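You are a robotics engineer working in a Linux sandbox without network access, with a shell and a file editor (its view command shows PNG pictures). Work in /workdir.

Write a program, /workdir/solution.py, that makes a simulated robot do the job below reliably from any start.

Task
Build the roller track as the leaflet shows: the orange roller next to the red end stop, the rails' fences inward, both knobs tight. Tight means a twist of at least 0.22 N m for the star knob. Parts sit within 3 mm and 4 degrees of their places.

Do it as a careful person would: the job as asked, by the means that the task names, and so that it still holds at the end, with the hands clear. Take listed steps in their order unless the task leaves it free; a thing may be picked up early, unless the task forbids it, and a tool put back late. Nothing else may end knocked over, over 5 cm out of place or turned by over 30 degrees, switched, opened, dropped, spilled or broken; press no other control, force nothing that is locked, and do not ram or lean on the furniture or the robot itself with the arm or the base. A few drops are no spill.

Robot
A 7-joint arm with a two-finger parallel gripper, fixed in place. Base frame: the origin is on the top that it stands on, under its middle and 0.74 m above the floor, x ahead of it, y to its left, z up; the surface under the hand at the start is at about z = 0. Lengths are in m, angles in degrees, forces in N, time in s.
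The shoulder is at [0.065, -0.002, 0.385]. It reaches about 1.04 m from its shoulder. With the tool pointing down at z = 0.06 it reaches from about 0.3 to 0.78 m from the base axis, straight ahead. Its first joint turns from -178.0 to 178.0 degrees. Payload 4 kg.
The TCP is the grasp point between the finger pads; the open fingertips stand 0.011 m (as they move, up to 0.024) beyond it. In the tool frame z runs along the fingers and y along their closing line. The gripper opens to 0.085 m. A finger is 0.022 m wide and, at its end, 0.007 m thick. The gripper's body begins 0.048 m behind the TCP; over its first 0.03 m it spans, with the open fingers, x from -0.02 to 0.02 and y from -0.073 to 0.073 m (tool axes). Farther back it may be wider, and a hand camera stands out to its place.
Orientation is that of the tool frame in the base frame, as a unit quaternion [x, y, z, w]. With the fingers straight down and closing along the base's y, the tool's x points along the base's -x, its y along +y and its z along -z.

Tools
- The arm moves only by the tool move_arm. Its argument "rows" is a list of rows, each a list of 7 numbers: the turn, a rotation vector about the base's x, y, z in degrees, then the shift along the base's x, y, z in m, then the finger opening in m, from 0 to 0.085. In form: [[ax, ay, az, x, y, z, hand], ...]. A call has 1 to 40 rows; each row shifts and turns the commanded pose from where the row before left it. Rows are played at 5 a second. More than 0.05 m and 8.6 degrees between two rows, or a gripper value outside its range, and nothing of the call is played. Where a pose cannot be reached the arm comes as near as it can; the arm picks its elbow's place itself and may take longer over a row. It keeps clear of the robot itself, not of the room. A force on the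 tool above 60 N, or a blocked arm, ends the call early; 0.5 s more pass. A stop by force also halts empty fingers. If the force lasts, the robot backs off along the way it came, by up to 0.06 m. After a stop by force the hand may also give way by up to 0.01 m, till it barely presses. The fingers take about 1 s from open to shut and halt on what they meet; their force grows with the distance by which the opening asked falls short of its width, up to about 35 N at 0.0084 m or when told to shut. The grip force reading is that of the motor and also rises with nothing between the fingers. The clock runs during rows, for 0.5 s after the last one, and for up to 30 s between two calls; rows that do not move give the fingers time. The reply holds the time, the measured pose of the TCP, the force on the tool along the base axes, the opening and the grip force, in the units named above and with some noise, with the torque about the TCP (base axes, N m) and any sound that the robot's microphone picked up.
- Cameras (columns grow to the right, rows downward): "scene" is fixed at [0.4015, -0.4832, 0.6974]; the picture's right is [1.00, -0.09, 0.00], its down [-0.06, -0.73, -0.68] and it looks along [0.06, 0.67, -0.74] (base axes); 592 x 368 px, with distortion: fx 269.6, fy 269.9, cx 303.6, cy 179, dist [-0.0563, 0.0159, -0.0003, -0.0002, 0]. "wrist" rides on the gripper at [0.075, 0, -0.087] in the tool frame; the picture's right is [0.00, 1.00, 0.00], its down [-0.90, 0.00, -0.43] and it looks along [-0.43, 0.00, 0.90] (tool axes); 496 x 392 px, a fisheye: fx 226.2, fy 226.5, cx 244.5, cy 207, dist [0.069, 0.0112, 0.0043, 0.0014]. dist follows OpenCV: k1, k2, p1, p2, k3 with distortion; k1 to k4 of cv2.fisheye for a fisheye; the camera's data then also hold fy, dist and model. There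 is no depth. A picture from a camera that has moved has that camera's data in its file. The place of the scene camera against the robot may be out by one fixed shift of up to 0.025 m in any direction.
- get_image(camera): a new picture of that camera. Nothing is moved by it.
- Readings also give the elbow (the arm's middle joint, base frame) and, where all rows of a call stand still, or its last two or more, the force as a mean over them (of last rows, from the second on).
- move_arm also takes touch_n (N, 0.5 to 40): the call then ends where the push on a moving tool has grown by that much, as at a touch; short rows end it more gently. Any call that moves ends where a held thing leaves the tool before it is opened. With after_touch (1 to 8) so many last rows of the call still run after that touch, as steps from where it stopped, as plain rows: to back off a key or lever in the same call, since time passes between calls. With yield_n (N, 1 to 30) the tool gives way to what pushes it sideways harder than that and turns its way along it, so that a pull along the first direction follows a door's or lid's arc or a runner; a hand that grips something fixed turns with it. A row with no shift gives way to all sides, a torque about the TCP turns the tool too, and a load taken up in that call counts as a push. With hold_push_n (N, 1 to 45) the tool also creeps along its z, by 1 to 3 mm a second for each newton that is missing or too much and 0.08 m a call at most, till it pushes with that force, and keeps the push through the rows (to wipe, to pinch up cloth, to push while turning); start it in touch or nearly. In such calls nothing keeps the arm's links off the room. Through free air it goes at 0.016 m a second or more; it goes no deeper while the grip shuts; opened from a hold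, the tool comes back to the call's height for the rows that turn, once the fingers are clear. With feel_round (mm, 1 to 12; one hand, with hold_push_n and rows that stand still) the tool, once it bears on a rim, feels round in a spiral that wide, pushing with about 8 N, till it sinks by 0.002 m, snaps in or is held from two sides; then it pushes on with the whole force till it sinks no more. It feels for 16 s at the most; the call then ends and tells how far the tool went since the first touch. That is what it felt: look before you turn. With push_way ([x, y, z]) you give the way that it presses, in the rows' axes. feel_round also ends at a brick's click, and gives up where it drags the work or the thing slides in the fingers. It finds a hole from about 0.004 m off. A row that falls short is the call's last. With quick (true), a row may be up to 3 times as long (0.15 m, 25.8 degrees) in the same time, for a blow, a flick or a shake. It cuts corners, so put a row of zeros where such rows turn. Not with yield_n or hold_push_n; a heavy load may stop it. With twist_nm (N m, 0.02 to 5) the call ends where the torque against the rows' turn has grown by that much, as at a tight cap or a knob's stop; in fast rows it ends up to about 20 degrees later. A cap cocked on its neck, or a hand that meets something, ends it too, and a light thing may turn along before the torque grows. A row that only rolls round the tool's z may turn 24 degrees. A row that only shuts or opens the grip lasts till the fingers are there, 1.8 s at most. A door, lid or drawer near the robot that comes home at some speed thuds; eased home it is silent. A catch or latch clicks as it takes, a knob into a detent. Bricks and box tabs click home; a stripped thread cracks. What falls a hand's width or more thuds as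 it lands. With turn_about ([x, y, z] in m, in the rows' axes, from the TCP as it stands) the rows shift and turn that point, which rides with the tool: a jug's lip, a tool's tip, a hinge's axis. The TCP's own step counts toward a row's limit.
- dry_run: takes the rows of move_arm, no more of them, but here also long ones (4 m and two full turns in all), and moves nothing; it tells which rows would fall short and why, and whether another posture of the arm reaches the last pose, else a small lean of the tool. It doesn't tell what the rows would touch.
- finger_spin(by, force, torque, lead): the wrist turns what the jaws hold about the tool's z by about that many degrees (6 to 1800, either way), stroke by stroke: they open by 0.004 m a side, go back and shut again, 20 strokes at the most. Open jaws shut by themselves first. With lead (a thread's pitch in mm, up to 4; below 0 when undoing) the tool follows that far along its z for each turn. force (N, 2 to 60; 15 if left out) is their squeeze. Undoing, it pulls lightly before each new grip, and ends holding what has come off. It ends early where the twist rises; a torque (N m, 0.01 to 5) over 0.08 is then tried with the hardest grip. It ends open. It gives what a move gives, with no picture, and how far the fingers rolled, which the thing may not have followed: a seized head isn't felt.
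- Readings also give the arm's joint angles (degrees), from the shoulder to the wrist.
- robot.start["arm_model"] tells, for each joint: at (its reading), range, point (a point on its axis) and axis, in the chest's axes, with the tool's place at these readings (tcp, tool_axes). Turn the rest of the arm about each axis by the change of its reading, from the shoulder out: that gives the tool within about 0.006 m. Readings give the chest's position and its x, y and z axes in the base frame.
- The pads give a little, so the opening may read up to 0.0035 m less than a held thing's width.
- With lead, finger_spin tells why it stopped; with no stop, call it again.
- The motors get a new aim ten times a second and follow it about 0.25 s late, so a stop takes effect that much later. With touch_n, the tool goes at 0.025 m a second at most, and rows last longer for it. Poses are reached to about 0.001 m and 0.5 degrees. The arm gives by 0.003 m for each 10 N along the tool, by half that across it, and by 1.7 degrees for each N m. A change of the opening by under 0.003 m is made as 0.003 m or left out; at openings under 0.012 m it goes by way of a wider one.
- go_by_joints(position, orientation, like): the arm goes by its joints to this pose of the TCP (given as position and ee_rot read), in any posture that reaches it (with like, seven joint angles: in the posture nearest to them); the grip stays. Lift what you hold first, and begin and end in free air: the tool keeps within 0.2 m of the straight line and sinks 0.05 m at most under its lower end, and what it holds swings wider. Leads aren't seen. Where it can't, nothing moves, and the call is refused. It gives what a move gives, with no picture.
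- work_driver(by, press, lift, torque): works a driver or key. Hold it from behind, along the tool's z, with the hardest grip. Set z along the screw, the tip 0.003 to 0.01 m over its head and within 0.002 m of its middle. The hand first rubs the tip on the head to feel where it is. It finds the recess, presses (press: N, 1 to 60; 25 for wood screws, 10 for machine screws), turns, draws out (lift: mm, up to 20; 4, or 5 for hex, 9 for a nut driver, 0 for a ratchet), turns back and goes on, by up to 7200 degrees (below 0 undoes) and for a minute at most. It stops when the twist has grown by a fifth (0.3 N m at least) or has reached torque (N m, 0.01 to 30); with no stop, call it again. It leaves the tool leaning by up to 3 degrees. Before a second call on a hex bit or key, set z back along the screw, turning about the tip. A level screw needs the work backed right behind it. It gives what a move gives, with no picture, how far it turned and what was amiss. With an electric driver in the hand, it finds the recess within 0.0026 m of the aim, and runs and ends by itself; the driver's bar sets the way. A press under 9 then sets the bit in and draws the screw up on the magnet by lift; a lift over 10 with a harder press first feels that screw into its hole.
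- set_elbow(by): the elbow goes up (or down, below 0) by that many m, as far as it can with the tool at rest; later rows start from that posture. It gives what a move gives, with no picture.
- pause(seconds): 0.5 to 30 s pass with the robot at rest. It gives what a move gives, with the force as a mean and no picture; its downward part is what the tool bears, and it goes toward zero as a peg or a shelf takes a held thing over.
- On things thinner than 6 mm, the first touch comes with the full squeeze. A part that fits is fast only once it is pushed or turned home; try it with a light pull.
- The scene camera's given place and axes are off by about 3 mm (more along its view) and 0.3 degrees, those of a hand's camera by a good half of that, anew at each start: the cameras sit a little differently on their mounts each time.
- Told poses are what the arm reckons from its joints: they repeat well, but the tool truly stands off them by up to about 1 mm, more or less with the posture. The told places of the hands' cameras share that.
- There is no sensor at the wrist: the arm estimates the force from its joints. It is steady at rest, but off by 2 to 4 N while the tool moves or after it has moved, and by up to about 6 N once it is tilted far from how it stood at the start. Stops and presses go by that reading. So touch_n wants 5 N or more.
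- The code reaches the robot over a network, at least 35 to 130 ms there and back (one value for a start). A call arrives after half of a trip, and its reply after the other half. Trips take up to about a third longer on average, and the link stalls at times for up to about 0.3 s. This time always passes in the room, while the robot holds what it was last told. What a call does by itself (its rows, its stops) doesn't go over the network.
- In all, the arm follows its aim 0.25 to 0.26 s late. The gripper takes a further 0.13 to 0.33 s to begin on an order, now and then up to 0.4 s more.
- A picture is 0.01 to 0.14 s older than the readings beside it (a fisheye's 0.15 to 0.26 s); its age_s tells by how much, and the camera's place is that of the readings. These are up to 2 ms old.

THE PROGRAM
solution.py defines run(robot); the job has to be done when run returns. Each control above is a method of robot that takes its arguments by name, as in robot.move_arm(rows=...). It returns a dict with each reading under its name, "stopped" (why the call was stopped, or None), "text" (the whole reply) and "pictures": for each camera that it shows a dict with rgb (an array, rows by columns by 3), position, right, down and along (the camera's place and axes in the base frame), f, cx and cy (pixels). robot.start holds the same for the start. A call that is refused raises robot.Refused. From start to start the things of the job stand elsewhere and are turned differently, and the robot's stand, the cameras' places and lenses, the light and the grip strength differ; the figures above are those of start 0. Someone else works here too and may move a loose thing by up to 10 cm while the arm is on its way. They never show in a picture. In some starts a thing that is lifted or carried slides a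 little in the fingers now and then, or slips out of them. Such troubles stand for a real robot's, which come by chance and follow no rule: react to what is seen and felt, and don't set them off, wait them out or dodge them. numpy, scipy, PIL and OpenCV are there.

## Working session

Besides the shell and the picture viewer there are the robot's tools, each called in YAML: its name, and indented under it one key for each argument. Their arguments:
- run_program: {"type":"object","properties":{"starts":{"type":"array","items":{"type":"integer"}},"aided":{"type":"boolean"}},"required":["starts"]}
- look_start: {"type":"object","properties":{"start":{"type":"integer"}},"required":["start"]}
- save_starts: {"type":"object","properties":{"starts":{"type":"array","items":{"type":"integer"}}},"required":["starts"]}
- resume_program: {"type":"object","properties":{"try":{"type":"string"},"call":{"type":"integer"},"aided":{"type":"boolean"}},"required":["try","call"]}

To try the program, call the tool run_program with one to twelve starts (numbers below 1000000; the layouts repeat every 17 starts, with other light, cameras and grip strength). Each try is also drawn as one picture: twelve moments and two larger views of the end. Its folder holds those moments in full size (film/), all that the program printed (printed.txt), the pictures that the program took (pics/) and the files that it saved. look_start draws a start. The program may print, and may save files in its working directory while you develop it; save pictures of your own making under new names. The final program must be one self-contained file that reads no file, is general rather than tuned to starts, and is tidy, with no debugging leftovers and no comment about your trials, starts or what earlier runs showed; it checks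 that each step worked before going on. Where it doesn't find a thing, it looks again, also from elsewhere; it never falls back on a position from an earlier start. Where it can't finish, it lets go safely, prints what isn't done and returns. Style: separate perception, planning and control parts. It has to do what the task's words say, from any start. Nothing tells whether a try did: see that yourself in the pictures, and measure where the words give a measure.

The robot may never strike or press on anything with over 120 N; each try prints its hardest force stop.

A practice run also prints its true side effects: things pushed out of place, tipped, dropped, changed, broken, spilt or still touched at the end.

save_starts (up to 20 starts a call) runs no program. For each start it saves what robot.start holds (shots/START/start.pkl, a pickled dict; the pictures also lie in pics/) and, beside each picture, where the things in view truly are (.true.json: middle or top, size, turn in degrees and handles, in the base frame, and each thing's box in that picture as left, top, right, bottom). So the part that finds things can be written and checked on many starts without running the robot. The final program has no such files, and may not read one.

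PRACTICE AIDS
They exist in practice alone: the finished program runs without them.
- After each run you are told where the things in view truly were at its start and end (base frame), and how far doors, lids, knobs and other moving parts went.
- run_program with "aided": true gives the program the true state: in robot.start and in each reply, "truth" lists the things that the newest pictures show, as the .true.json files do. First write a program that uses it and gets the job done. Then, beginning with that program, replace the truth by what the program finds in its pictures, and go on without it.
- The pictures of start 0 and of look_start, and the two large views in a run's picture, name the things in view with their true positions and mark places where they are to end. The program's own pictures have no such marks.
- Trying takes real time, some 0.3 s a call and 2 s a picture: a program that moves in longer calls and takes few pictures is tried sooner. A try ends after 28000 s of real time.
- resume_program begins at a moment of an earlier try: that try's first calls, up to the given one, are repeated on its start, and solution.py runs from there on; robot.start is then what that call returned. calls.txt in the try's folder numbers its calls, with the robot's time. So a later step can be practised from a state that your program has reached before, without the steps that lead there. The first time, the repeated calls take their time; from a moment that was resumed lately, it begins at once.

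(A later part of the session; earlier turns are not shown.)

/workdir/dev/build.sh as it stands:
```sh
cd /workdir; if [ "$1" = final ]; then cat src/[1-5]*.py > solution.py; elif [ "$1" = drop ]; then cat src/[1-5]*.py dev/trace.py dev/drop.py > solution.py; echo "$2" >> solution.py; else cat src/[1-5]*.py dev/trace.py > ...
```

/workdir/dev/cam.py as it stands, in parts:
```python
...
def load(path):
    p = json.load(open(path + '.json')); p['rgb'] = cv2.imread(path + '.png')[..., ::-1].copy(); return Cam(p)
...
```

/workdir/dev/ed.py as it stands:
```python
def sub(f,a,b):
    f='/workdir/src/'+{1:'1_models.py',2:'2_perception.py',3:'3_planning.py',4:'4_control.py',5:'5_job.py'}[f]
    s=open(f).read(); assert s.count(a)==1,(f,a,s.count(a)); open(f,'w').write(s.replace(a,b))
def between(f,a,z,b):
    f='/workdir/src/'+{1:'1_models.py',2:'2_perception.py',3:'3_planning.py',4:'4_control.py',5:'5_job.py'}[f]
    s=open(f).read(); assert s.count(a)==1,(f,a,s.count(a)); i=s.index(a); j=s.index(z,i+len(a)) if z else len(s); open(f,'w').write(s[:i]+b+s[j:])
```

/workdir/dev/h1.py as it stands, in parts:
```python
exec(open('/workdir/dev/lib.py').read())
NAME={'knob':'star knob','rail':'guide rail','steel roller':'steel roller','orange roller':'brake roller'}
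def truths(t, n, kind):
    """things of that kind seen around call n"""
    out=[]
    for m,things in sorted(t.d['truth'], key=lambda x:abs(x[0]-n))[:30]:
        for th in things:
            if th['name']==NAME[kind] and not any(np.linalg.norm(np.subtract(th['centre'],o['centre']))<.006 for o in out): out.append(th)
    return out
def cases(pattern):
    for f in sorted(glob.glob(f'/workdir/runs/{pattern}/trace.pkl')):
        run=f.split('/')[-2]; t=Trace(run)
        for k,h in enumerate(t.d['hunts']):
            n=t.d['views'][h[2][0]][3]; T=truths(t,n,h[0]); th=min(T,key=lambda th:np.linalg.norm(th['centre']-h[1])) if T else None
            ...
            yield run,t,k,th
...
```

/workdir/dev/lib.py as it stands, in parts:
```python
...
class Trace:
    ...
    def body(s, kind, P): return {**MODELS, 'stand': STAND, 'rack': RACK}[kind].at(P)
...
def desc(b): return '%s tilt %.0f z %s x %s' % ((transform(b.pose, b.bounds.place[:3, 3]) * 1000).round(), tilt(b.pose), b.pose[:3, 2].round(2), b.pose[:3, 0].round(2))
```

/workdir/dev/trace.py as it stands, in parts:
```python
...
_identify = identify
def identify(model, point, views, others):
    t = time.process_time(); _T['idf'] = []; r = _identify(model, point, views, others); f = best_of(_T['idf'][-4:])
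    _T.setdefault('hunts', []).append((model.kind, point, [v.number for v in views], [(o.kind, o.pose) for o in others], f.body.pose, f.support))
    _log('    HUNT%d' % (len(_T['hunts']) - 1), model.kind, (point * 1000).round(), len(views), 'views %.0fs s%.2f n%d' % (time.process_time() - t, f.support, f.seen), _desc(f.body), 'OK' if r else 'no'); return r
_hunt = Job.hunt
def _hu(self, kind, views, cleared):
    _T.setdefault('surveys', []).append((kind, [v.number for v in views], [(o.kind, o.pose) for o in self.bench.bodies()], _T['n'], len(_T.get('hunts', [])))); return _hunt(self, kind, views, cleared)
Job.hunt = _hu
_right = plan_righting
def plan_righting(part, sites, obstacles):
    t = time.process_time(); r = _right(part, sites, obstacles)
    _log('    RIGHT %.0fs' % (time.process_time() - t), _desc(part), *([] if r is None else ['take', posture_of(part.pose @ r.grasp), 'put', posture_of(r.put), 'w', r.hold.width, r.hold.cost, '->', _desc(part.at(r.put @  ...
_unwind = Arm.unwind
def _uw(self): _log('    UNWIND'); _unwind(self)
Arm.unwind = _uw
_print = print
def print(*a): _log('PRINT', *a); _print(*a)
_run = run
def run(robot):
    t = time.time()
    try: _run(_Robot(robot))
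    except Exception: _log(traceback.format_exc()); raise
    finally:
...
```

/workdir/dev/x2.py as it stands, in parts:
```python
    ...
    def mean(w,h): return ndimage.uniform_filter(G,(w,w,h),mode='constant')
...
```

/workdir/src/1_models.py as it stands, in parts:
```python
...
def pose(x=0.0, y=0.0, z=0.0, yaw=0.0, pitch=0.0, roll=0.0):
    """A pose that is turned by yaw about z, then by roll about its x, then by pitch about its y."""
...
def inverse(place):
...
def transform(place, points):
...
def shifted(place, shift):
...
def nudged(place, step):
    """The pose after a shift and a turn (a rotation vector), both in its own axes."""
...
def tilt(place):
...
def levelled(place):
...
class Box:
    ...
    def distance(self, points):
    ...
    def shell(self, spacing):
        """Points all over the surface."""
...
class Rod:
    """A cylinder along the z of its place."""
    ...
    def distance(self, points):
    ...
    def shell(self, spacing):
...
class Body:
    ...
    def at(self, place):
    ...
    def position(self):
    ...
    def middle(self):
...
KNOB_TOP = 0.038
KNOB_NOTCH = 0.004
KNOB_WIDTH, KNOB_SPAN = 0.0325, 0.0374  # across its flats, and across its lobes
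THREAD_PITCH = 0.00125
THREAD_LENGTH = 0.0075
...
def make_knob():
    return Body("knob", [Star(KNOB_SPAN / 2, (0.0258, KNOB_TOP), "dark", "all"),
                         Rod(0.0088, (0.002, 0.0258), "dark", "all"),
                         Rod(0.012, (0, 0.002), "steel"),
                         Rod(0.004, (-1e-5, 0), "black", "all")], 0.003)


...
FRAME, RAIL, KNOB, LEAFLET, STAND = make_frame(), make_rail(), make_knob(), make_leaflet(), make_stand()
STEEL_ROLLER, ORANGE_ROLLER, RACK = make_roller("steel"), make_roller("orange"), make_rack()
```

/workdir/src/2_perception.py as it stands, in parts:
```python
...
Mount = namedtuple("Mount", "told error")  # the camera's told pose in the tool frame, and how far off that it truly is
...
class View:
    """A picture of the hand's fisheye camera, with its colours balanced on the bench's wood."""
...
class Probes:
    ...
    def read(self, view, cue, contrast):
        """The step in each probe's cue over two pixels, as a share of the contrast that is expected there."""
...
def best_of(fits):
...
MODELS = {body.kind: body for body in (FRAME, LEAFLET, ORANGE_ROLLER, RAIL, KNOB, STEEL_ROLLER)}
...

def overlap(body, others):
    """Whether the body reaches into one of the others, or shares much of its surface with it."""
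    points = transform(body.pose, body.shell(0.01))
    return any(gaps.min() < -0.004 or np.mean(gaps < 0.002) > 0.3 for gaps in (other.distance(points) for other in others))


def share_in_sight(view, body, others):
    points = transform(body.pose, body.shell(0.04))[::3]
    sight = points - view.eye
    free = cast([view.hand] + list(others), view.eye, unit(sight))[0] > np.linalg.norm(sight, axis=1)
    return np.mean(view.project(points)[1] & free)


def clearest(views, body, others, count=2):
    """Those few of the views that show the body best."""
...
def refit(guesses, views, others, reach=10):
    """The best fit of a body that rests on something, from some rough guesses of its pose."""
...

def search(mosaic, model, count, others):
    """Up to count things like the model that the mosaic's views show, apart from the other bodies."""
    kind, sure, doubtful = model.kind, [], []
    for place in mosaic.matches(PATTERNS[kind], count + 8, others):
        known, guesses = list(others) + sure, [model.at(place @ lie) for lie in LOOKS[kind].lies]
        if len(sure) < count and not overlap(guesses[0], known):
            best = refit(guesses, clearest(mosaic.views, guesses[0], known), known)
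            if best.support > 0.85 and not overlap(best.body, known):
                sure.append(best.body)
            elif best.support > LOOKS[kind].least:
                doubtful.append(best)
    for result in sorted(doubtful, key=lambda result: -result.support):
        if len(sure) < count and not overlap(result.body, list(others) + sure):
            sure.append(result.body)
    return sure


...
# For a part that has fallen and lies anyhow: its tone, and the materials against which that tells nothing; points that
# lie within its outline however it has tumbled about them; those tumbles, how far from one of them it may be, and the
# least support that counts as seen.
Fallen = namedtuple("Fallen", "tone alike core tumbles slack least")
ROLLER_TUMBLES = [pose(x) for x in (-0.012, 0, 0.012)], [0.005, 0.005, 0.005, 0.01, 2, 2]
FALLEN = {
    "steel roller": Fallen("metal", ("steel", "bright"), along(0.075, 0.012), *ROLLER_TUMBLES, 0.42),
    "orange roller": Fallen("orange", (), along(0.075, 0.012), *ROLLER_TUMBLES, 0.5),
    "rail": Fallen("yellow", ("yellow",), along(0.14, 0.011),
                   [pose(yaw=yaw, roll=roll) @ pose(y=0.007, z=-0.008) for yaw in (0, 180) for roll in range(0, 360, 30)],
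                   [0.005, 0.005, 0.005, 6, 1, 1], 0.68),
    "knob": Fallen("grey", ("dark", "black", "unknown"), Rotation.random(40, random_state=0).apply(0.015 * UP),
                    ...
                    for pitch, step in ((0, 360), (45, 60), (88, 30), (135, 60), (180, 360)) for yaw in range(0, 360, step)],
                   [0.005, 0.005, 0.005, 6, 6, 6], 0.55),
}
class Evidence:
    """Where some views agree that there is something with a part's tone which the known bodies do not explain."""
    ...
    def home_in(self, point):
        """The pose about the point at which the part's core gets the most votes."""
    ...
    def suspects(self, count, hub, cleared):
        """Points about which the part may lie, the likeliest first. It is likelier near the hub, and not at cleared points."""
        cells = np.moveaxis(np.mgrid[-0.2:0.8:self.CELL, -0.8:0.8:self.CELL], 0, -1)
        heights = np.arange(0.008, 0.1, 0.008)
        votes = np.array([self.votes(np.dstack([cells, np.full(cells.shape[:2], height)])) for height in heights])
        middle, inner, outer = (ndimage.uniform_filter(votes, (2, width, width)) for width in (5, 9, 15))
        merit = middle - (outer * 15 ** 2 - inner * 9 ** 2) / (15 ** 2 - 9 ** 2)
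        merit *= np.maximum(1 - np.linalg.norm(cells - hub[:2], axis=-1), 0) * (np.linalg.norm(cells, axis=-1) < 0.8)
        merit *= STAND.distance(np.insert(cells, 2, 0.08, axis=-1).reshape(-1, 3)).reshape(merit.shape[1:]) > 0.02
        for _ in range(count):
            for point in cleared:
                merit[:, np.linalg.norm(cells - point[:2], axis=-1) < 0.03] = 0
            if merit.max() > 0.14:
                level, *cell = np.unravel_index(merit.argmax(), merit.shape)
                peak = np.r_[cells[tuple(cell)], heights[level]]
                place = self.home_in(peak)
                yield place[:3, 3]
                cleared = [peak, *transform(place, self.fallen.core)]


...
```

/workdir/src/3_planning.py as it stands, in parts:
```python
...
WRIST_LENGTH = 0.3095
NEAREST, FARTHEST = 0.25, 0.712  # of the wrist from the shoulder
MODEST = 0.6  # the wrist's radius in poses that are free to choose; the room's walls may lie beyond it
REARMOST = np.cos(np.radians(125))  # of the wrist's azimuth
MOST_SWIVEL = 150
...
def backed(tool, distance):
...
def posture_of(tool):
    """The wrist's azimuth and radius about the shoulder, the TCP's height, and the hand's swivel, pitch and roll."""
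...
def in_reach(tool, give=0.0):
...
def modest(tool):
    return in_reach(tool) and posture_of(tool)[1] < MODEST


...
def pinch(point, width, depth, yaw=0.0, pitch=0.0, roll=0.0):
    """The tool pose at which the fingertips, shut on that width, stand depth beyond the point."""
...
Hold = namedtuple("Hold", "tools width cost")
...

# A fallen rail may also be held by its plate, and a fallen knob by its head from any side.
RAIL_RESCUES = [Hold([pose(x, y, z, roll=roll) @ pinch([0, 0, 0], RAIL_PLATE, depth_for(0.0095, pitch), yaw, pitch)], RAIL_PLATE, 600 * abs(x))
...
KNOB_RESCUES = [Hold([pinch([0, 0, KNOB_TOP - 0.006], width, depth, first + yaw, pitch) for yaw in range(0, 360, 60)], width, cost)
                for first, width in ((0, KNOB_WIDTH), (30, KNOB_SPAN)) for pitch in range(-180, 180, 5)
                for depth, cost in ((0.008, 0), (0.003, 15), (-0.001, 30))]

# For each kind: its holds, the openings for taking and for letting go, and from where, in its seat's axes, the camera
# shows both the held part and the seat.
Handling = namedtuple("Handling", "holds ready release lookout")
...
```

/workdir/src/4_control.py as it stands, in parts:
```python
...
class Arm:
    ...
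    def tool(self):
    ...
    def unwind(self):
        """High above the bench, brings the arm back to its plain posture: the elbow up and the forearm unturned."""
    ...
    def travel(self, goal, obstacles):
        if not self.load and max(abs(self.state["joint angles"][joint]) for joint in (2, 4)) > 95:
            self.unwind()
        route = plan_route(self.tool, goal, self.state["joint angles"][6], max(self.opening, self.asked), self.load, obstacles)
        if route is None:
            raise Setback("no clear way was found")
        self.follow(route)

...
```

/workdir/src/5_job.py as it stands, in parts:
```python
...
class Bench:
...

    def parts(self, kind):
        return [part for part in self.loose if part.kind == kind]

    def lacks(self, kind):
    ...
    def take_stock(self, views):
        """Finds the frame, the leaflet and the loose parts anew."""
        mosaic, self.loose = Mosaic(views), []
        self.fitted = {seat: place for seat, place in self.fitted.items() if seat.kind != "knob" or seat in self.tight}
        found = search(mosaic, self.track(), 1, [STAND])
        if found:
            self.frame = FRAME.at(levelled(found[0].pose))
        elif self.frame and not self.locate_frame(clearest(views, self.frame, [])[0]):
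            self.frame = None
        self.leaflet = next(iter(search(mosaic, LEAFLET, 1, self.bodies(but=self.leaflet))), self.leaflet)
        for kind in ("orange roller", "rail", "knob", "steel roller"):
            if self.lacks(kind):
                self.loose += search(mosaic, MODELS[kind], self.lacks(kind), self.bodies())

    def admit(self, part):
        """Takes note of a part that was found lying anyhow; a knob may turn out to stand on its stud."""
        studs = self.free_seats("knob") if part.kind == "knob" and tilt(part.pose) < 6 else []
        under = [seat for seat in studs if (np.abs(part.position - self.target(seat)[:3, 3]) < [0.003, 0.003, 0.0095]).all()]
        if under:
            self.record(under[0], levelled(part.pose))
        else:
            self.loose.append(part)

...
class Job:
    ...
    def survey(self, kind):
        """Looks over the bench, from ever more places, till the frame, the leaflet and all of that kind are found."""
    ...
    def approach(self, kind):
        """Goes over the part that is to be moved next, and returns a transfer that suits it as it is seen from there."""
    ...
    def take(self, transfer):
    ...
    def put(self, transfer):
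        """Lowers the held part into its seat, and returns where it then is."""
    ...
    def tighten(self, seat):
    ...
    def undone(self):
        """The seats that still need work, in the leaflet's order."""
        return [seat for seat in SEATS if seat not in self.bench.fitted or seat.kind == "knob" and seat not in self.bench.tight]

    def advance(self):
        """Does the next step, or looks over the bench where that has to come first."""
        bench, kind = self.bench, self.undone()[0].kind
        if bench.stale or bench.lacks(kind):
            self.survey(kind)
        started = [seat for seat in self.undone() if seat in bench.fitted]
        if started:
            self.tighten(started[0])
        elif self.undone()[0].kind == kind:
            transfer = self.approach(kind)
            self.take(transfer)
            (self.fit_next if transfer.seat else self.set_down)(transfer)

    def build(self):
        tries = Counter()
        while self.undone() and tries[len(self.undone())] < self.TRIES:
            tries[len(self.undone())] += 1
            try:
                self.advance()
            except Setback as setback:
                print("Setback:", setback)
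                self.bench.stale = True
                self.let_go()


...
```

```bash
cd /workdir && cat > /tmp/e.py <<'E'
exec(open('/workdir/dev/ed.py').read())
sub(3,'''MODEST = 0.6  # the wrist's radius in poses that are free to choose; the room's walls may lie beyond it
''','''MODEST = np.array([0.62, 0.68])  # the most x and y of the hand in poses that are free to choose; walls may lie beyond
''')
sub(3,'''    return in_reach(tool) and posture_of(tool)[1] < MODEST''','''    return in_reach(tool) and (np.abs([tool[:2, 3], backed(tool, WRIST_LENGTH)[:2, 3]]) < MODEST).all()''')
sub(2,'''cells = np.moveaxis(np.mgrid[-0.2:0.8:self.CELL, -0.8:0.8:self.CELL], 0, -1)''','''cells = np.moveaxis(np.mgrid[-0.15:0.68:self.CELL, -0.75:0.75:self.CELL], 0, -1)''')
sub(4,'''        if not self.load and max(abs(self.state["joint angles"][joint]) for joint in (2, 4)) > 95:
            self.unwind()
''','''        if not self.load and max(abs(self.state["joint angles"][joint]) for joint in (2, 4)) > 95:
            with suppress(Setback):
                self.unwind()
''')
sub(5,'''< [0.003, 0.003, 0.0095]).all()]''','''< [0.007, 0.007, 0.011]).all()]''')
between(5,'''        bench, kind = self.bench, self.undone()[0].kind
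''','''    def build(self):''','''        bench, kind = self.bench, self.undone()[0].kind
        if bench.stale or bench.lacks(kind) and not bench.untight():
            self.survey(kind)
        if bench.untight():
            self.tighten(bench.untight()[0])
        elif self.undone()[0].kind == kind:
            transfer = self.approach(kind)
            self.take(transfer)
            (self.fit_next if transfer.seat else self.set_down)(transfer)

''')
sub(5,'''    def parts(self, kind):''','''    def untight(self):
        return [seat for seat in self.fitted if seat.kind == "knob" and seat not in self.tight]

    def parts(self, kind):''')
sub(5,'''self.fitted = {seat: place for seat, place in self.fitted.items() if seat.kind != "knob" or seat in self.tight}''','''self.fitted = {seat: place for seat, place in self.fitted.items() if seat not in self.untight()}''')
sub(5,'''if seat not in self.bench.fitted or seat.kind == "knob" and seat not in self.bench.tight]''','''if seat not in self.bench.fitted or seat in self.bench.untight()]''')
sub(2,'''def search(mosaic, model, count, others):''','''def grounded(body, eye):
    """The body, drawn along the sight line from eye as far as it takes not to be sunk into the bench."""
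    sunk = max(0.0, body.bounds.half[2] - 0.002 - body.middle[2])
    sight = eye - body.position
    return body.at(shifted(body.pose, sunk * sight / sight[2]))


def search(mosaic, model, count, others):''')
sub(2,'''            best = refit(guesses, clearest(mosaic.views, guesses[0], known), known)
''','''            views = clearest(mosaic.views, guesses[0], known)
            best = refit(guesses, views, known)
            best = best._replace(body=grounded(best.body, views[0].eye))
''')
E
python3 /tmp/e.py && cat > dev/h5.py <<'E'
# collects true hunt cases into a small pickle
exec(open('/workdir/dev/h1.py').read().split("if __name__")[0])
out=[]
for run,t,k,th in cases('02*'):
    kind,point,vs,others,P,s=t.d['hunts'][k]
    if kind not in ('knob','rail'): continue
    key=(run,kind,None if th is None else tuple(np.round(th['centre'],2)))
    if th is not None and sum(o['key']==key for o in out)>=2: continue
    if th is None and s<0.3: continue
    out.append(dict(key=key,run=run,k=k,kind=kind,point=point,views=[t.d['views'][i] for i in vs],others=others,P=P,s=s,th=th))
    print(run,k,kind,len(vs),'%.2f'%s,desc(MODELS[kind].at(P))[:28],'|',th and (th['centre'],th['tilt']),flush=True)
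pickle.dump(out,open('/workdir/dev/hunts.pkl','wb'))
E
python3 dev/h5.py
```

```text
020_start0 1 knob 4 0.31 [374. 609.  24.] tilt 104 z  | None
020_start0 2 knob 3 0.78 [279.  89.  36.] tilt 177 z  | ([0.278, 0.09, 0.036], 180)
020_start1 0 rail 3 0.86 [225. 151.  28.] tilt 1 z [  | ([0.226, 0.152, 0.029], 0)
020_start1 1 knob 4 0.73 [455. -10.  46.] tilt 178 z  | ([0.455, -0.011, 0.02], 0)
020_start1 2 knob 4 0.71 [418.  44.  23.] tilt 78 z [ | ([0.419, 0.044, 0.023], 79)
020_start2 0 rail 4 0.79 [270. 218.  60.] tilt 85 z [ | ([0.271, 0.217, 0.061], 85)
020_start2 1 rail 4 0.83 [361.  32.  20.] tilt 76 z [ | ([0.36, 0.031, 0.021], 77)
020_start2 2 rail 4 0.89 [360.  22.  18.] tilt 90 z [ | ([0.359, 0.021, 0.019], 90)
020_start2 3 knob 4 0.74 [326.  56.  20.] tilt 175 z  | ([0.327, 0.055, 0.02], 180)
020_start2 4 knob 4 0.73 [327.  56.  20.] tilt 179 z  | ([0.327, 0.055, 0.02], 180)
020_start2 6 knob 4 0.87 [ 286. -209.   14.] tilt 80  | ([0.284, -0.209, 0.015], 80)
020_start2 7 knob 4 0.88 [ 473. -121.   17.] tilt 91  | ([0.472, -0.122, 0.016], 90)
020_start2 8 knob 4 0.88 [ 285. -209.   15.] tilt 80  | ([0.284, -0.209, 0.015], 80)
020_start2 9 knob 3 0.34 [319. 663.  27.] tilt 83 z [ | None
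020_start3 0 rail 4 0.77 [284. 191.  59.] tilt 13 z [ | ([0.284, 0.19, 0.06], 13)
020_start3 1 knob 2 0.35 [-123. -174.    7.] tilt 70  | None
020_start3 3 knob 4 0.72 [325. -33.  13.] tilt 85 z [ | ([0.327, -0.034, 0.016], 90)
020_start3 4 knob 3 0.88 [303. -65.  21.] tilt 177 z  | ([0.302, -0.065, 0.02], 180)
020_start3 7 knob 4 0.84 [367. -67.  15.] tilt 81 z [ | ([0.366, -0.067, 0.015], 81)
020_start3 9 knob 4 0.33 [370. 446.  18.] tilt 153 z  | None
020_start3 10 knob 4 0.32 [359. 627.  54.] tilt 73 z [ | None
020_start6 0 rail 4 0.92 [ 357. -312.   12.] tilt 3 z | ([0.357, -0.313, 0.013], 0)
020_start6 1 rail 4 0.89 [ 357. -313.   12.] tilt 4 z | ([0.357, -0.313, 0.013], 0)
020_start6 2 rail 4 0.62 [ 342. -302.   14.] tilt 124 | ([0.324, -0.302, 0.016], 0)
020_start9 0 knob 4 0.79 [ 315. -318.   20.] tilt 175 | ([0.314, -0.32, 0.02], 180)
020_start9 2 knob 4 0.86 [ 365. -357.   15.] tilt 91  | ([0.364, -0.358, 0.016], 90)
020_start9 13 knob 4 0.80 [ 352. -191.   15.] tilt 81  | ([0.352, -0.192, 0.015], 80)
021_start10 1 rail 4 0.77 [315. 147.  80.] tilt 7 z [0 | ([0.316, 0.146, 0.08], 7)
021_start10 2 rail 4 0.75 [315. 147.  80.] tilt 6 z [0 | ([0.316, 0.146, 0.08], 7)
021_start10 6 knob 4 0.78 [374. -51.  15.] tilt 81 z [ | ([0.374, -0.051, 0.015], 80)
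021_start10 7 knob 4 0.82 [ 298. -162.   15.] tilt 80  | ([0.298, -0.163, 0.015], 80)
021_start8 1 rail 4 0.81 [395. 295.  65.] tilt 3 z [- | ([0.396, 0.296, 0.065], 0)
021_start8 2 knob 4 0.80 [377.  79.  16.] tilt 81 z [ | ([0.377, 0.08, 0.015], 80)
022_start0 0 rail 4 0.72 [316. 162.  78.] tilt 7 z [0 | ([0.314, 0.162, 0.078], 7)
022_start0 1 knob 4 0.41 [390. 117.  38.] tilt 94 z [ | ([0.383, 0.131, 0.051], 130)
022_start0 7 knob 4 0.70 [318. 180.  57.] tilt 56 z [ | ([0.317, 0.181, 0.057], 55)
022_start0 8 knob 4 0.26 [384. 128.  21.] tilt 80 z [ | ([0.383, 0.131, 0.051], 130)
022_start0 10 knob 4 0.70 [319. 181.  57.] tilt 55 z [ | ([0.317, 0.181, 0.057], 55)
022_start11 0 rail 4 0.43 [ 338. -145.   12.] tilt 171 | ([0.303, -0.132, 0.013], 0)
022_start11 1 rail 4 0.47 [ 363. -147.   11.] tilt 9 z | ([0.405, -0.15, 0.015], 5)
022_start11 2 rail 4 0.42 [ 367. -151.   14.] tilt 90  | ([0.405, -0.15, 0.015], 5)
022_start12 0 rail 3 0.84 [282.  75.  79.] tilt 9 z [0 | ([0.282, 0.074, 0.079], 9)
022_start12 1 knob 4 0.88 [ 445. -170.   16.] tilt 90  | ([0.443, -0.171, 0.016], 90)
022_start13 0 knob 4 0.57 [332.  77.  67.] tilt 78 z [ | ([0.332, 0.076, 0.068], 78)
022_start13 6 knob 3 0.32 [282.  89.  21.] tilt 85 z [ | None
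022_start15 0 rail 4 0.86 [ 225. -286.   90.] tilt 1 z | ([0.225, -0.287, 0.091], 0)
022_start15 1 knob 4 0.83 [   8. -487.   15.] tilt 81  | ([0.007, -0.488, 0.015], 81)
022_start15 2 knob 4 0.54 [ 306. -435.   18.] tilt 153 | ([0.3, -0.437, 0.02], 180)
022_start15 4 knob 4 0.33 [ 241. -269.   25.] tilt 94  | None
022_start15 5 knob 4 0.33 [ 212. -232.   25.] tilt 68  | None
022_start15 6 knob 4 0.40 [ 454. -131.   24.] tilt 99  | None
022_start15 8 knob 4 0.34 [ 242. -274.   20.] tilt 118 | None
022_start2 0 rail 4 0.89 [373.  39.   3.] tilt 151 z  | ([0.372, 0.038, 0.004], 152)
022_start4 0 rail 4 0.90 [375.  24.  29.] tilt 13 z [ | ([0.375, 0.023, 0.029], 13)
022_start4 1 knob 4 0.60 [238. 304.  75.] tilt 41 z [ | ([0.239, 0.303, 0.075], 39)
022_start5 0 rail 3 0.72 [284.  41.  80.] tilt 6 z [0 | ([0.284, 0.041, 0.08], 7)
022_start5 1 knob 4 0.89 [384. -67.  20.] tilt 180 z  | ([0.383, -0.068, 0.02], 180)
022_start5 2 knob 3 0.65 [268.  81.  57.] tilt 49 z [ | ([0.268, 0.08, 0.059], 53)
022_start5 3 knob 4 0.48 [389. -64.  20.] tilt 153 z  | ([0.383, -0.068, 0.02], 180)
022_start5 4 knob 3 0.65 [268.  81.  58.] tilt 52 z [ | ([0.268, 0.08, 0.059], 53)
022_start5 5 knob 3 0.30 [232. -27.   5.] tilt 46 z [ | None
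022_start6 0 rail 3 0.79 [ 276. -100.   66.] tilt 0 z | ([0.275, -0.1, 0.065], 0)
022_start6 1 knob 4 0.97 [ 430. -413.   20.] tilt 180 | ([0.429, -0.414, 0.02], 180)
022_start6 2 knob 4 0.83 [ 365. -472.   16.] tilt 90  | ([0.364, -0.473, 0.016], 90)
022_start6 3 knob 4 0.34 [390.  22.  28.] tilt 131 z  | None
022_start6 4 knob 4 0.86 [ 368. -494.   15.] tilt 80  | ([0.368, -0.494, 0.015], 81)
022_start6 9 knob 4 0.36 [ 400. -232.   12.] tilt 58  | None
022_start6 10 knob 3 0.77 [227. -99.  74.] tilt 2 z [  | ([0.227, -0.1, 0.076], 0)
022_start6 11 knob 4 0.41 [ 268. -232.   14.] tilt 83  | None
022_start6 12 knob 3 0.80 [226. -99.  75.] tilt 5 z [0 | ([0.227, -0.1, 0.076], 0)
022_start6 14 knob 4 0.48 [ 266. -224.    9.] tilt 111 | None
022_start6 16 knob 4 0.39 [ 266. -225.   13.] tilt 66  | None
```

```bash
cd /workdir && cat > /tmp/e.py <<'E'
exec(open('/workdir/dev/ed.py').read())
between(2,'''def identify(model, point, views, others):''',None,'''def identify(model, point, views, others):
    """The part that views from all round show about that point, however it lies; None if they show none."""
    fallen, place = FALLEN[model.kind], Evidence(views, model.kind, others).home_in(point)
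    random, centre = np.random.default_rng(0), pose(*model.middle)

    def ranked(places, reach):
        return sorted((fit(model.at(each), views, others, fallen.slack, reach) for each in places), key=lambda result: -result.support)

    def jolted(result):
        return nudged(result.body.pose @ centre, random.normal(size=6) * fallen.jolt) @ inverse(centre)

    fits = ranked([(levelled(place) if model is KNOB else place) @ tumble for tumble in fallen.tumbles], 8)
    fits = ranked([result.body.pose for result in fits[:10]], 6)
    for _ in range(3):
        if 0.25 < fits[0].support < 0.7:
            shaken = ranked([jolted(result) for result in fits[:3] for _ in range(7)], 8)
            fits = ranked([result.body.pose for result in fits[:2] + shaken[:5]], 6)
    part, support, _ = ranked([result.body.pose for result in fits[:4]], 4)[0]
    if support < fallen.least or overlap(part, others, depth=0.006):
        return None
    return part.at(levelled(part.pose)) if tilt(part.pose) < 8 and part.position[2] < 0.003 else part
''')
sub(2,'''def overlap(body, others):
    """Whether the body reaches into one of the others, or shares much of its surface with it."""''','''def overlap(body, others, depth=0.004):
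    """Whether the body reaches that deep into one of the others, or shares much of its surface with it."""''')
sub(2,"gaps.min() < -0.004 or","gaps.min() < -depth or")
sub(2,'''those tumbles, how far from one of them it may be, and the
# least support that counts as seen.
Fallen = namedtuple("Fallen", "tone alike core tumbles slack least")
ROLLER_TUMBLES = [pose(x) for x in (-0.012, 0, 0.012)], [0.005, 0.005, 0.005, 0.01, 2, 2]''','''those tumbles, how far from one of them it may be, by how
# much a poor fit is jolted to find a better one, and the least support that counts as seen.
Fallen = namedtuple("Fallen", "tone alike core tumbles slack jolt least")
ROLLER_TUMBLES = [pose(x) for x in (-0.012, 0, 0.012)], [0.005, 0.005, 0.005, 0.01, 2, 2], [0.015, 0.002, 0.002, 0, 1, 1]''')
sub(2,"[0.005, 0.005, 0.005, 6, 1, 1], 0.68)","[0.005, 0.005, 0.005, 6, 1, 1], [0.035, 0.002, 0.002, 8, 1, 1], 0.68)")
sub(2,"[0.005, 0.005, 0.005, 6, 6, 6], 0.55)","[0.005, 0.005, 0.005, 6, 6, 6], [0.004, 0.004, 0.004, 20, 20, 20], 0.55)")
E
python3 /tmp/e.py && cat > dev/h6.py <<'E'
exec(open('/workdir/dev/lib.py').read())
H=pickle.load(open('/workdir/dev/hunts.pkl','rb')); B={**MODELS,'stand':STAND,'rack':RACK}
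_f=fit; L=[]
def fit(*a,**k): r=_f(*a,**k); L.append(r); return r
def case(h):
    V=[]
    for p,o,m,_ in h['views']: v=View(p,o,Mount(*m)); v.rgb=p['rgb']; V.append(v)
    return MODELS[h['kind']],h['point'],V,[B[k].at(P) for k,P in h['others']]
if __name__=='__main__':
  for h in H:
    if not eval(sys.argv[1]): continue
    m,p,V,O=case(h); t0=time.time(); r=identify(m,p,V,O); f=best_of(L[-4:]); th=h['th']
    print(h['run'],h['k'],m.kind,len(V),'%.0fs %.2f->%.2f'%(time.time()-t0,h['s'],f.support),desc(r or f.body)[:28],'OK' if r else 'no','|',th and (th['centre'],th['tilt']), flush=True)
E
(python3 dev/h6.py "h['s']<0.7 and h['th'] is not None" > /tmp/o1 &  python3 dev/h6.py "h['s']>0.335 and h['th'] is None" > /tmp/o2; wait); cat /tmp/o1 /tmp/o2
```

```text
Still running in the background as job /tmp/bash_jobs.1000/1cb063dd3c39 (pid 21534).
```

```bash
cat /tmp/o1 /tmp/o2
```

```text
020_start6 2 rail 4 45s 0.62->0.72 [ 325. -296.  -14.] tilt 90  OK | ([0.324, -0.302, 0.016], 0)
022_start0 1 knob 4 103s 0.41->0.48 [384. 111.  35.] tilt 46 z [ no | ([0.383, 0.131, 0.051], 130)
022_start0 7 knob 4 44s 0.70->0.72 [318. 180.  57.] tilt 55 z [ no | ([0.317, 0.181, 0.057], 55)
022_start0 8 knob 4 89s 0.26->0.38 [382. 114.  28.] tilt 21 z [ no | ([0.383, 0.131, 0.051], 130)
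022_start0 10 knob 4 97s 0.70->0.70 [319. 181.  57.] tilt 55 z [ OK | ([0.317, 0.181, 0.057], 55)
022_start11 0 rail 4 49s 0.43->0.52 [ 413. -152.   11.] tilt 171 no | ([0.303, -0.132, 0.013], 0)
022_start11 1 rail 4 46s 0.47->0.60 [ 407. -151.   11.] tilt 8 z no | ([0.405, -0.15, 0.015], 5)
022_start11 2 rail 4 41s 0.42->0.61 [ 407. -151.   11.] tilt 9 z no | ([0.405, -0.15, 0.015], 5)
022_start13 0 knob 4 65s 0.57->0.57 [332.  77.  67.] tilt 78 z [ OK | ([0.332, 0.076, 0.068], 78)
022_start15 2 knob 4 13s 0.54->0.95 [ 300. -436.   20.] tilt 180 OK | ([0.3, -0.437, 0.02], 180)
022_start4 1 knob 4 66s 0.60->0.65 [238. 304.  74.] tilt 37 z [ OK | ([0.239, 0.303, 0.075], 39)
022_start5 2 knob 3 53s 0.65->0.66 [268.  81.  58.] tilt 52 z [ no | ([0.268, 0.08, 0.059], 53)
022_start5 3 knob 4 18s 0.48->0.90 [384. -67.  20.] tilt 180 z  OK | ([0.383, -0.068, 0.02], 180)
022_start5 4 knob 3 51s 0.65->0.65 [268.  81.  58.] tilt 52 z [ no | ([0.268, 0.08, 0.059], 53)
020_start2 9 knob 3 15s 0.34->0.25 [318. 657.  30.] tilt 85 z [ no | None
020_start3 1 knob 2 11s 0.35->0.14 [-135. -177.   26.] tilt 42  no | None
022_start15 6 knob 4 55s 0.40->0.80 [ 461. -130.   26.] tilt 70  no | None
022_start15 8 knob 4 44s 0.34->0.23 [ 243. -272.   22.] tilt 92  no | None
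022_start6 3 knob 4 85s 0.34->0.38 [392.  32.  25.] tilt 91 z [ no | None
022_start6 9 knob 4 82s 0.36->0.52 [ 398. -226.    2.] tilt 113 no | None
022_start6 11 knob 4 81s 0.41->0.70 [ 280. -226.   -6.] tilt 106 no | None
022_start6 14 knob 4 63s 0.48->0.58 [ 268. -227.   -3.] tilt 107 no | None
022_start6 16 knob 4 62s 0.39->0.34 [ 279. -214.   17.] tilt 79  no | None
```

```bash
cd /workdir && cat > /tmp/a.py <<'E'
import sys; sys.argv=['x','False']
exec(open('dev/h6.py').read())
for h in H:
    if (h['run'],h['k']) in (('022_start5',2),('022_start0',7),('022_start13',0),('022_start4',1),('022_start0',10)):
        b=KNOB.at(h['P']); pts=transform(b.pose,b.shell(0.01))
        print(h['run'],h['k'],[(k,(B[k].at(P).distance(pts).min()*1000).round(1),np.mean(B[k].at(P).distance(pts)<.002).round(2),(P[:3,3]*1000).round(1)) for k,P in h['others'] if B[k].at(P).distance(pts).min()<.004])
t=Trace('022_start5'); print([(x['name'],x['centre']) for x in t.d['truth'][-1][1]]); 
for n,T in t.d['truth'][150:230:10]: print(n,[(x['name'][:3],x['centre']) for x in T if 'roller' in x['name']])
E
python3 /tmp/a.py
```

```text
022_start0 7 [('steel roller', np.float64(-0.7), np.float64(0.06), array([331.3, 208.3,  39.4])), ('steel roller', np.float64(-0.7), np.float64(0.27), array([331.5, 152.3,  39.4]))]
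022_start0 10 [('steel roller', np.float64(-0.2), np.float64(0.05), array([331.3, 208.4,  38.7])), ('steel roller', np.float64(-0.4), np.float64(0.27), array([331.6, 152.4,  38.7]))]
022_start13 0 [('frame', np.float64(-1.2), np.float64(0.16), array([329.6, 203.2,   2.3])), ('orange roller', np.float64(-2.0), np.float64(0.02), array([329.6,  99.2,  40.3]))]
022_start4 1 [('frame', np.float64(-1.6), np.float64(0.18), array([328.4, 301.6,  -1. ])), ('rail', np.float64(2.2), np.float64(0.0), array([226.4, 301.8,  45. ]))]
022_start5 2 [('steel roller', np.float64(-0.3), np.float64(0.02), array([280.9, 110.4,  38.4])), ('steel roller', np.float64(-1.7), np.float64(0.35), array([280.8,  54.4,  38.4]))]
[('steel roller', [0.281, 0.053, 0.038]), ('steel roller', [0.281, 0.22, 0.038]), ('steel roller', [0.28, 0.109, 0.038]), ('steel roller', [0.281, 0.163, 0.038]), ('brake roller', [0.281, -0.003, 0.038]), ('guide rail', [0.379, 0.101, 0.059]), ('guide rail', [0.181, 0.101, 0.059]), ('star knob', [0.268, 0.08, 0.059]), ('star knob', [0.383, -0.068, 0.02])]
151 [('ste', [0.281, 0.052, 0.038]), ('ste', [0.281, 0.22, 0.038]), ('ste', [0.28, 0.108, 0.038]), ('ste', [0.281, 0.163, 0.038]), ('bra', [0.281, -0.003, 0.038])]
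161 [('ste', [0.281, 0.052, 0.038]), ('ste', [0.281, 0.22, 0.038]), ('ste', [0.28, 0.108, 0.038]), ('ste', [0.281, 0.163, 0.038]), ('bra', [0.281, -0.003, 0.038])]
171 [('ste', [0.281, 0.052, 0.038]), ('ste', [0.281, 0.22, 0.038]), ('ste', [0.28, 0.108, 0.038]), ('ste', [0.281, 0.163, 0.038]), ('bra', [0.281, -0.003, 0.038])]
181 [('ste', [0.281, 0.052, 0.038]), ('ste', [0.281, 0.22, 0.038]), ('ste', [0.28, 0.108, 0.038]), ('ste', [0.281, 0.163, 0.038]), ('bra', [0.281, -0.003, 0.038])]
191 [('ste', [0.281, 0.053, 0.038]), ('ste', [0.281, 0.22, 0.038]), ('ste', [0.28, 0.108, 0.038]), ('ste', [0.281, 0.163, 0.038]), ('bra', [0.281, -0.003, 0.038])]
201 [('ste', [0.281, 0.053, 0.038]), ('ste', [0.281, 0.22, 0.038]), ('ste', [0.28, 0.108, 0.038]), ('ste', [0.281, 0.163, 0.038]), ('bra', [0.281, -0.003, 0.038])]
211 [('ste', [0.281, 0.053, 0.038]), ('ste', [0.281, 0.22, 0.038]), ('ste', [0.28, 0.108, 0.038]), ('ste', [0.281, 0.163, 0.038]), ('bra', [0.281, -0.003, 0.038])]
221 [('ste', [0.281, 0.053, 0.038]), ('ste', [0.281, 0.22, 0.038]), ('ste', [0.28, 0.108, 0.038]), ('ste', [0.281, 0.163, 0.038]), ('bra', [0.281, -0.003, 0.038])]
```

```bash
cd /workdir && cat > /tmp/e.py <<'E'
exec(open('/workdir/dev/ed.py').read())
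between(2,'''def identify(model, point, views, others):''',None,'''def identify(model, point, views, others):
    """The part that views from all round show about that point, however it lies; None if they show none."""
    fallen, place = FALLEN[model.kind], Evidence(views, model.kind, others).home_in(point)
    guesses = [model.at((levelled(place) if model is KNOB else place) @ tumble) for tumble in fallen.tumbles]
    for kept, reach in ((10, 8), (4, 6), (1, 4)):
        fits = sorted((fit(guess, views, others, fallen.slack, reach) for guess in guesses), key=lambda result: -result.support)
        guesses = [result.body for result in fits[:kept]]
    part = guesses[0]
    if fits[0].support < fallen.least or overlap(part, others):
        return None
    return part.at(levelled(part.pose)) if tilt(part.pose) < 8 and part.position[2] < 0.003 else part
''')
between(2,'''def overlap(body, others, depth=0.004):''','''def share_in_sight''','''def overlap(body, others):
    """Whether the body reaches into one of the others, or shares much of its surface with one of its kind."""
    points = transform(body.pose, body.shell(0.01))
    return (any(other.distance(points).min() < -0.004 for other in others)
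            or any(np.mean(other.distance(points) < 0.002) > 0.3 for other in others if other.kind == body.kind))


''')
sub(2,'''those tumbles, how far from one of them it may be, by how
# much a poor fit is jolted to find a better one, and the least support that counts as seen.
Fallen = namedtuple("Fallen", "tone alike core tumbles slack jolt least")
ROLLER_TUMBLES = [pose(x) for x in (-0.012, 0, 0.012)], [0.005, 0.005, 0.005, 0.01, 2, 2], [0.015, 0.002, 0.002, 0, 1, 1]''','''those tumbles, how far from one of them it may be, and the
# least support that counts as seen.
Fallen = namedtuple("Fallen", "tone alike core tumbles slack least")
ROLLER_TUMBLES = [pose(x) for x in (-0.012, 0, 0.012)], [0.005, 0.005, 0.005, 0.01, 2, 2]''')
sub(2,"[0.005, 0.005, 0.005, 6, 1, 1], [0.035, 0.002, 0.002, 8, 1, 1], 0.68)","[0.005, 0.005, 0.005, 6, 1, 1], 0.68)")
sub(2,"[0.005, 0.005, 0.005, 6, 6, 6], [0.004, 0.004, 0.004, 20, 20, 20], 0.55)","[0.005, 0.005, 0.005, 6, 6, 6], 0.55)")
sub(3,'''                for depth, cost in ((0.008, 0), (0.003, 15), (-0.001, 30))]
''','''                for depth, cost in ((0.008, 0), (0.003, 15), (-0.001, 30))]
KNOB_RESCUES += [Hold([pinch([0, 0, 0.001], 2 * WASHER_RADIUS, 0.009, yaw, pitch) for yaw in range(0, 360, 20)], 2 * WASHER_RADIUS, 45)
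                 for pitch in range(150, 211, 10)]
''')
sub(3,"and a fallen knob by its head from any side.","and a fallen knob by its head from any side or by its washer.")
sub(1,"KNOB_NOTCH = 0.004\n","KNOB_NOTCH = 0.004\nWASHER_RADIUS = 0.012\n")
sub(1,'Rod(0.012, (0, 0.002), "steel")','Rod(WASHER_RADIUS, (0, 0.002), "steel")')
E
python3 /tmp/e.py; cat > dev/r2.py <<'E'
import sys; sel=sys.argv[1]; sys.argv=['x','False']
exec(open('/workdir/dev/h6.py').read())
for h in H:
    b=MODELS[h['kind']].at(h['P'])
    if h['th'] is None or h['s']<.55 or tilt(b.pose)<30 or not eval(sel): continue
    t=Trace(h['run']); O=[B[k].at(P) for k,P in h['others']]
    sites=[np.array(x['centre'][:2]) for n,T in t.d['truth'][:12] for x in T if x['name']=='guide rail']; sites=list(np.unique(np.round(sites,2),axis=0))
    t0=time.time(); r=plan_righting(b,sites,O)
    print(h['run'],h['k'],h['kind'],'%.0fs'%(time.time()-t0),desc(b)[:28],*([] if r is None else ['take',posture_of(b.pose@r.grasp)[3:].round(),'put',posture_of(r.put)[3:].round(),r.hold.width,r.hold.cost,'-> tilt %.0f'%tilt(r.put@inverse(r.grasp))]),flush=True)
E
(python3 dev/r2.py "h['run']<'022'" > /tmp/o1 & python3 dev/r2.py "h['run']>'022'" > /tmp/o2; wait); cat /tmp/o1 /tmp/o2
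```

```text
020_start0 2 knob 3s [279.  89.  36.] tilt 177 z 
020_start1 1 knob 4s [455. -10.  46.] tilt 178 z  take [-104.   14.   -2.] put [115. -65.   0.] 0.0325 0 -> tilt 100
020_start1 2 knob 1s [418.  44.  23.] tilt 78 z [
020_start2 0 rail 1s [270. 218.  60.] tilt 85 z [ take [12. 29. -5.] put [-27.  12. -42.] 0.003 30.0 -> tilt 48
020_start2 1 rail 1s [361.  32.  20.] tilt 76 z [ take [-30.  12. -14.] put [-27.  12. -42.] 0.003 30.0 -> tilt 48
020_start2 2 rail 1s [360.  22.  18.] tilt 90 z [ take [-10.  12.  -0.] put [-27.  12. -42.] 0.003 30.0 -> tilt 48
020_start2 3 knob 3s [326.  56.  20.] tilt 175 z  take [-36.  15.   2.] put [130. -65.   0.] 0.024 45 -> tilt 95
020_start2 4 knob 2s [327.  56.  20.] tilt 179 z  take [67.  4.  0.] put [126. -65.   0.] 0.0325 30 -> tilt 110
020_start2 6 knob 1s [ 286. -209.   14.] tilt 80  take [150.   5.  -1.] put [131. -70.   0.] 0.0374 0 -> tilt 5
020_start2 7 knob 1s [ 473. -121.   17.] tilt 91  take [-38.  21.   1.] put [119. -70.   0.] 0.0374 15 -> tilt 0
020_start2 8 knob 1s [ 285. -209.   15.] tilt 80  take [150.   5.  -2.] put [118. -70.   0.] 0.0374 0 -> tilt 5
020_start3 3 knob 1s [325. -33.  13.] tilt 85 z [ take [-14.  -0.   0.] put [-126.    0.   -0.] 0.0374 0 -> tilt 85
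020_start3 4 knob 1s [303. -65.  21.] tilt 177 z  take [ 2. 13.  0.] put [139. -65.   0.] 0.0374 30 -> tilt 105
020_start3 7 knob 2s [367. -67.  15.] tilt 81 z [ take [48. 11.  1.] put [119. -70.  -0.] 0.0374 0 -> tilt 0
020_start6 2 rail 1s [ 342. -302.   14.] tilt 124 take [64.  0. 34.] put [ 38.  -0. -42.] 0.003 0 -> tilt 48
020_start9 0 knob 2s [ 315. -318.   20.] tilt 175 take [-3. 10.  0.] put [104. -65.   0.] 0.0325 30 -> tilt 100
020_start9 2 knob 2s [ 365. -357.   15.] tilt 91  take [-40.  21.  -1.] put [110. -70.   0.] 0.0374 15 -> tilt 0
020_start9 13 knob 2s [ 352. -191.   15.] tilt 81  take [42. 11.  0.] put [109. -70.   0.] 0.0374 0 -> tilt 0
021_start10 6 knob 2s [374. -51.  15.] tilt 81 z [ take [-24.   4.   0.] put [-125.    0.   -0.] 0.0374 0 -> tilt 85
021_start10 7 knob 3s [ 298. -162.   15.] tilt 80  take [47. 10.  1.] put [120. -70.   0.] 0.0374 0 -> tilt 0
021_start8 2 knob 3s [377.  79.  16.] tilt 81 z [ take [41. 11.  1.] put [123. -70.   0.] 0.0374 0 -> tilt 0
022_start0 7 knob 8s [318. 180.  57.] tilt 56 z [ take [53.  1.  0.] put [107. -55.   0.] 0.0374 0 -> tilt 0
022_start0 10 knob 8s [319. 181.  57.] tilt 55 z [ take [53. -0.  0.] put [107. -55.   0.] 0.0374 0 -> tilt 0
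022_start12 1 knob 4s [ 445. -170.   16.] tilt 90  take [112.  35.  -1.] put [121. -55.   0.] 0.0374 15 -> tilt 0
022_start13 0 knob 4s [332.  77.  67.] tilt 78 z [ take [ 57.  18. -12.] put [131. -60.  -0.] 0.0325 15 -> tilt 0
022_start15 1 knob 4s [   8. -487.   15.] tilt 81  take [68. 11. -0.] put [150. -70.   0.] 0.0374 0 -> tilt 0
022_start2 0 rail 0s [373.  39.   3.] tilt 151 z 
022_start4 1 knob 5s [238. 304.  75.] tilt 41 z [ take [-51.   6.  -4.] put [-99. -35.  -0.] 0.0374 0 -> tilt 0
022_start5 1 knob 5s [384. -67.  20.] tilt 180 z  take [-58.  20.   0.] put [117. -65.   0.] 0.024 45 -> tilt 95
022_start5 2 knob 6s [268.  81.  57.] tilt 49 z [ take [55.  9.  0.] put [-101.  -40.    0.] 0.0325 0 -> tilt 0
022_start5 4 knob 6s [268.  81.  58.] tilt 52 z [ take [53. 12.  0.] put [-101.  -40.    0.] 0.0325 0 -> tilt 0
022_start6 1 knob 4s [ 430. -413.   20.] tilt 180 take [-3. 10.  0.] put [ 96. -65.   0.] 0.0325 30 -> tilt 105
022_start6 2 knob 3s [ 365. -472.   16.] tilt 90  take [32. 20.  0.] put [101. -70.   0.] 0.0374 15 -> tilt 0
022_start6 4 knob 2s [ 368. -494.   15.] tilt 80  take [ 1. 10.  0.] put [100. -70.   0.] 0.0374 0 -> tilt 0
```

```bash
cd /workdir && sh dev/build.sh
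```

```text
1942 solution.py
```

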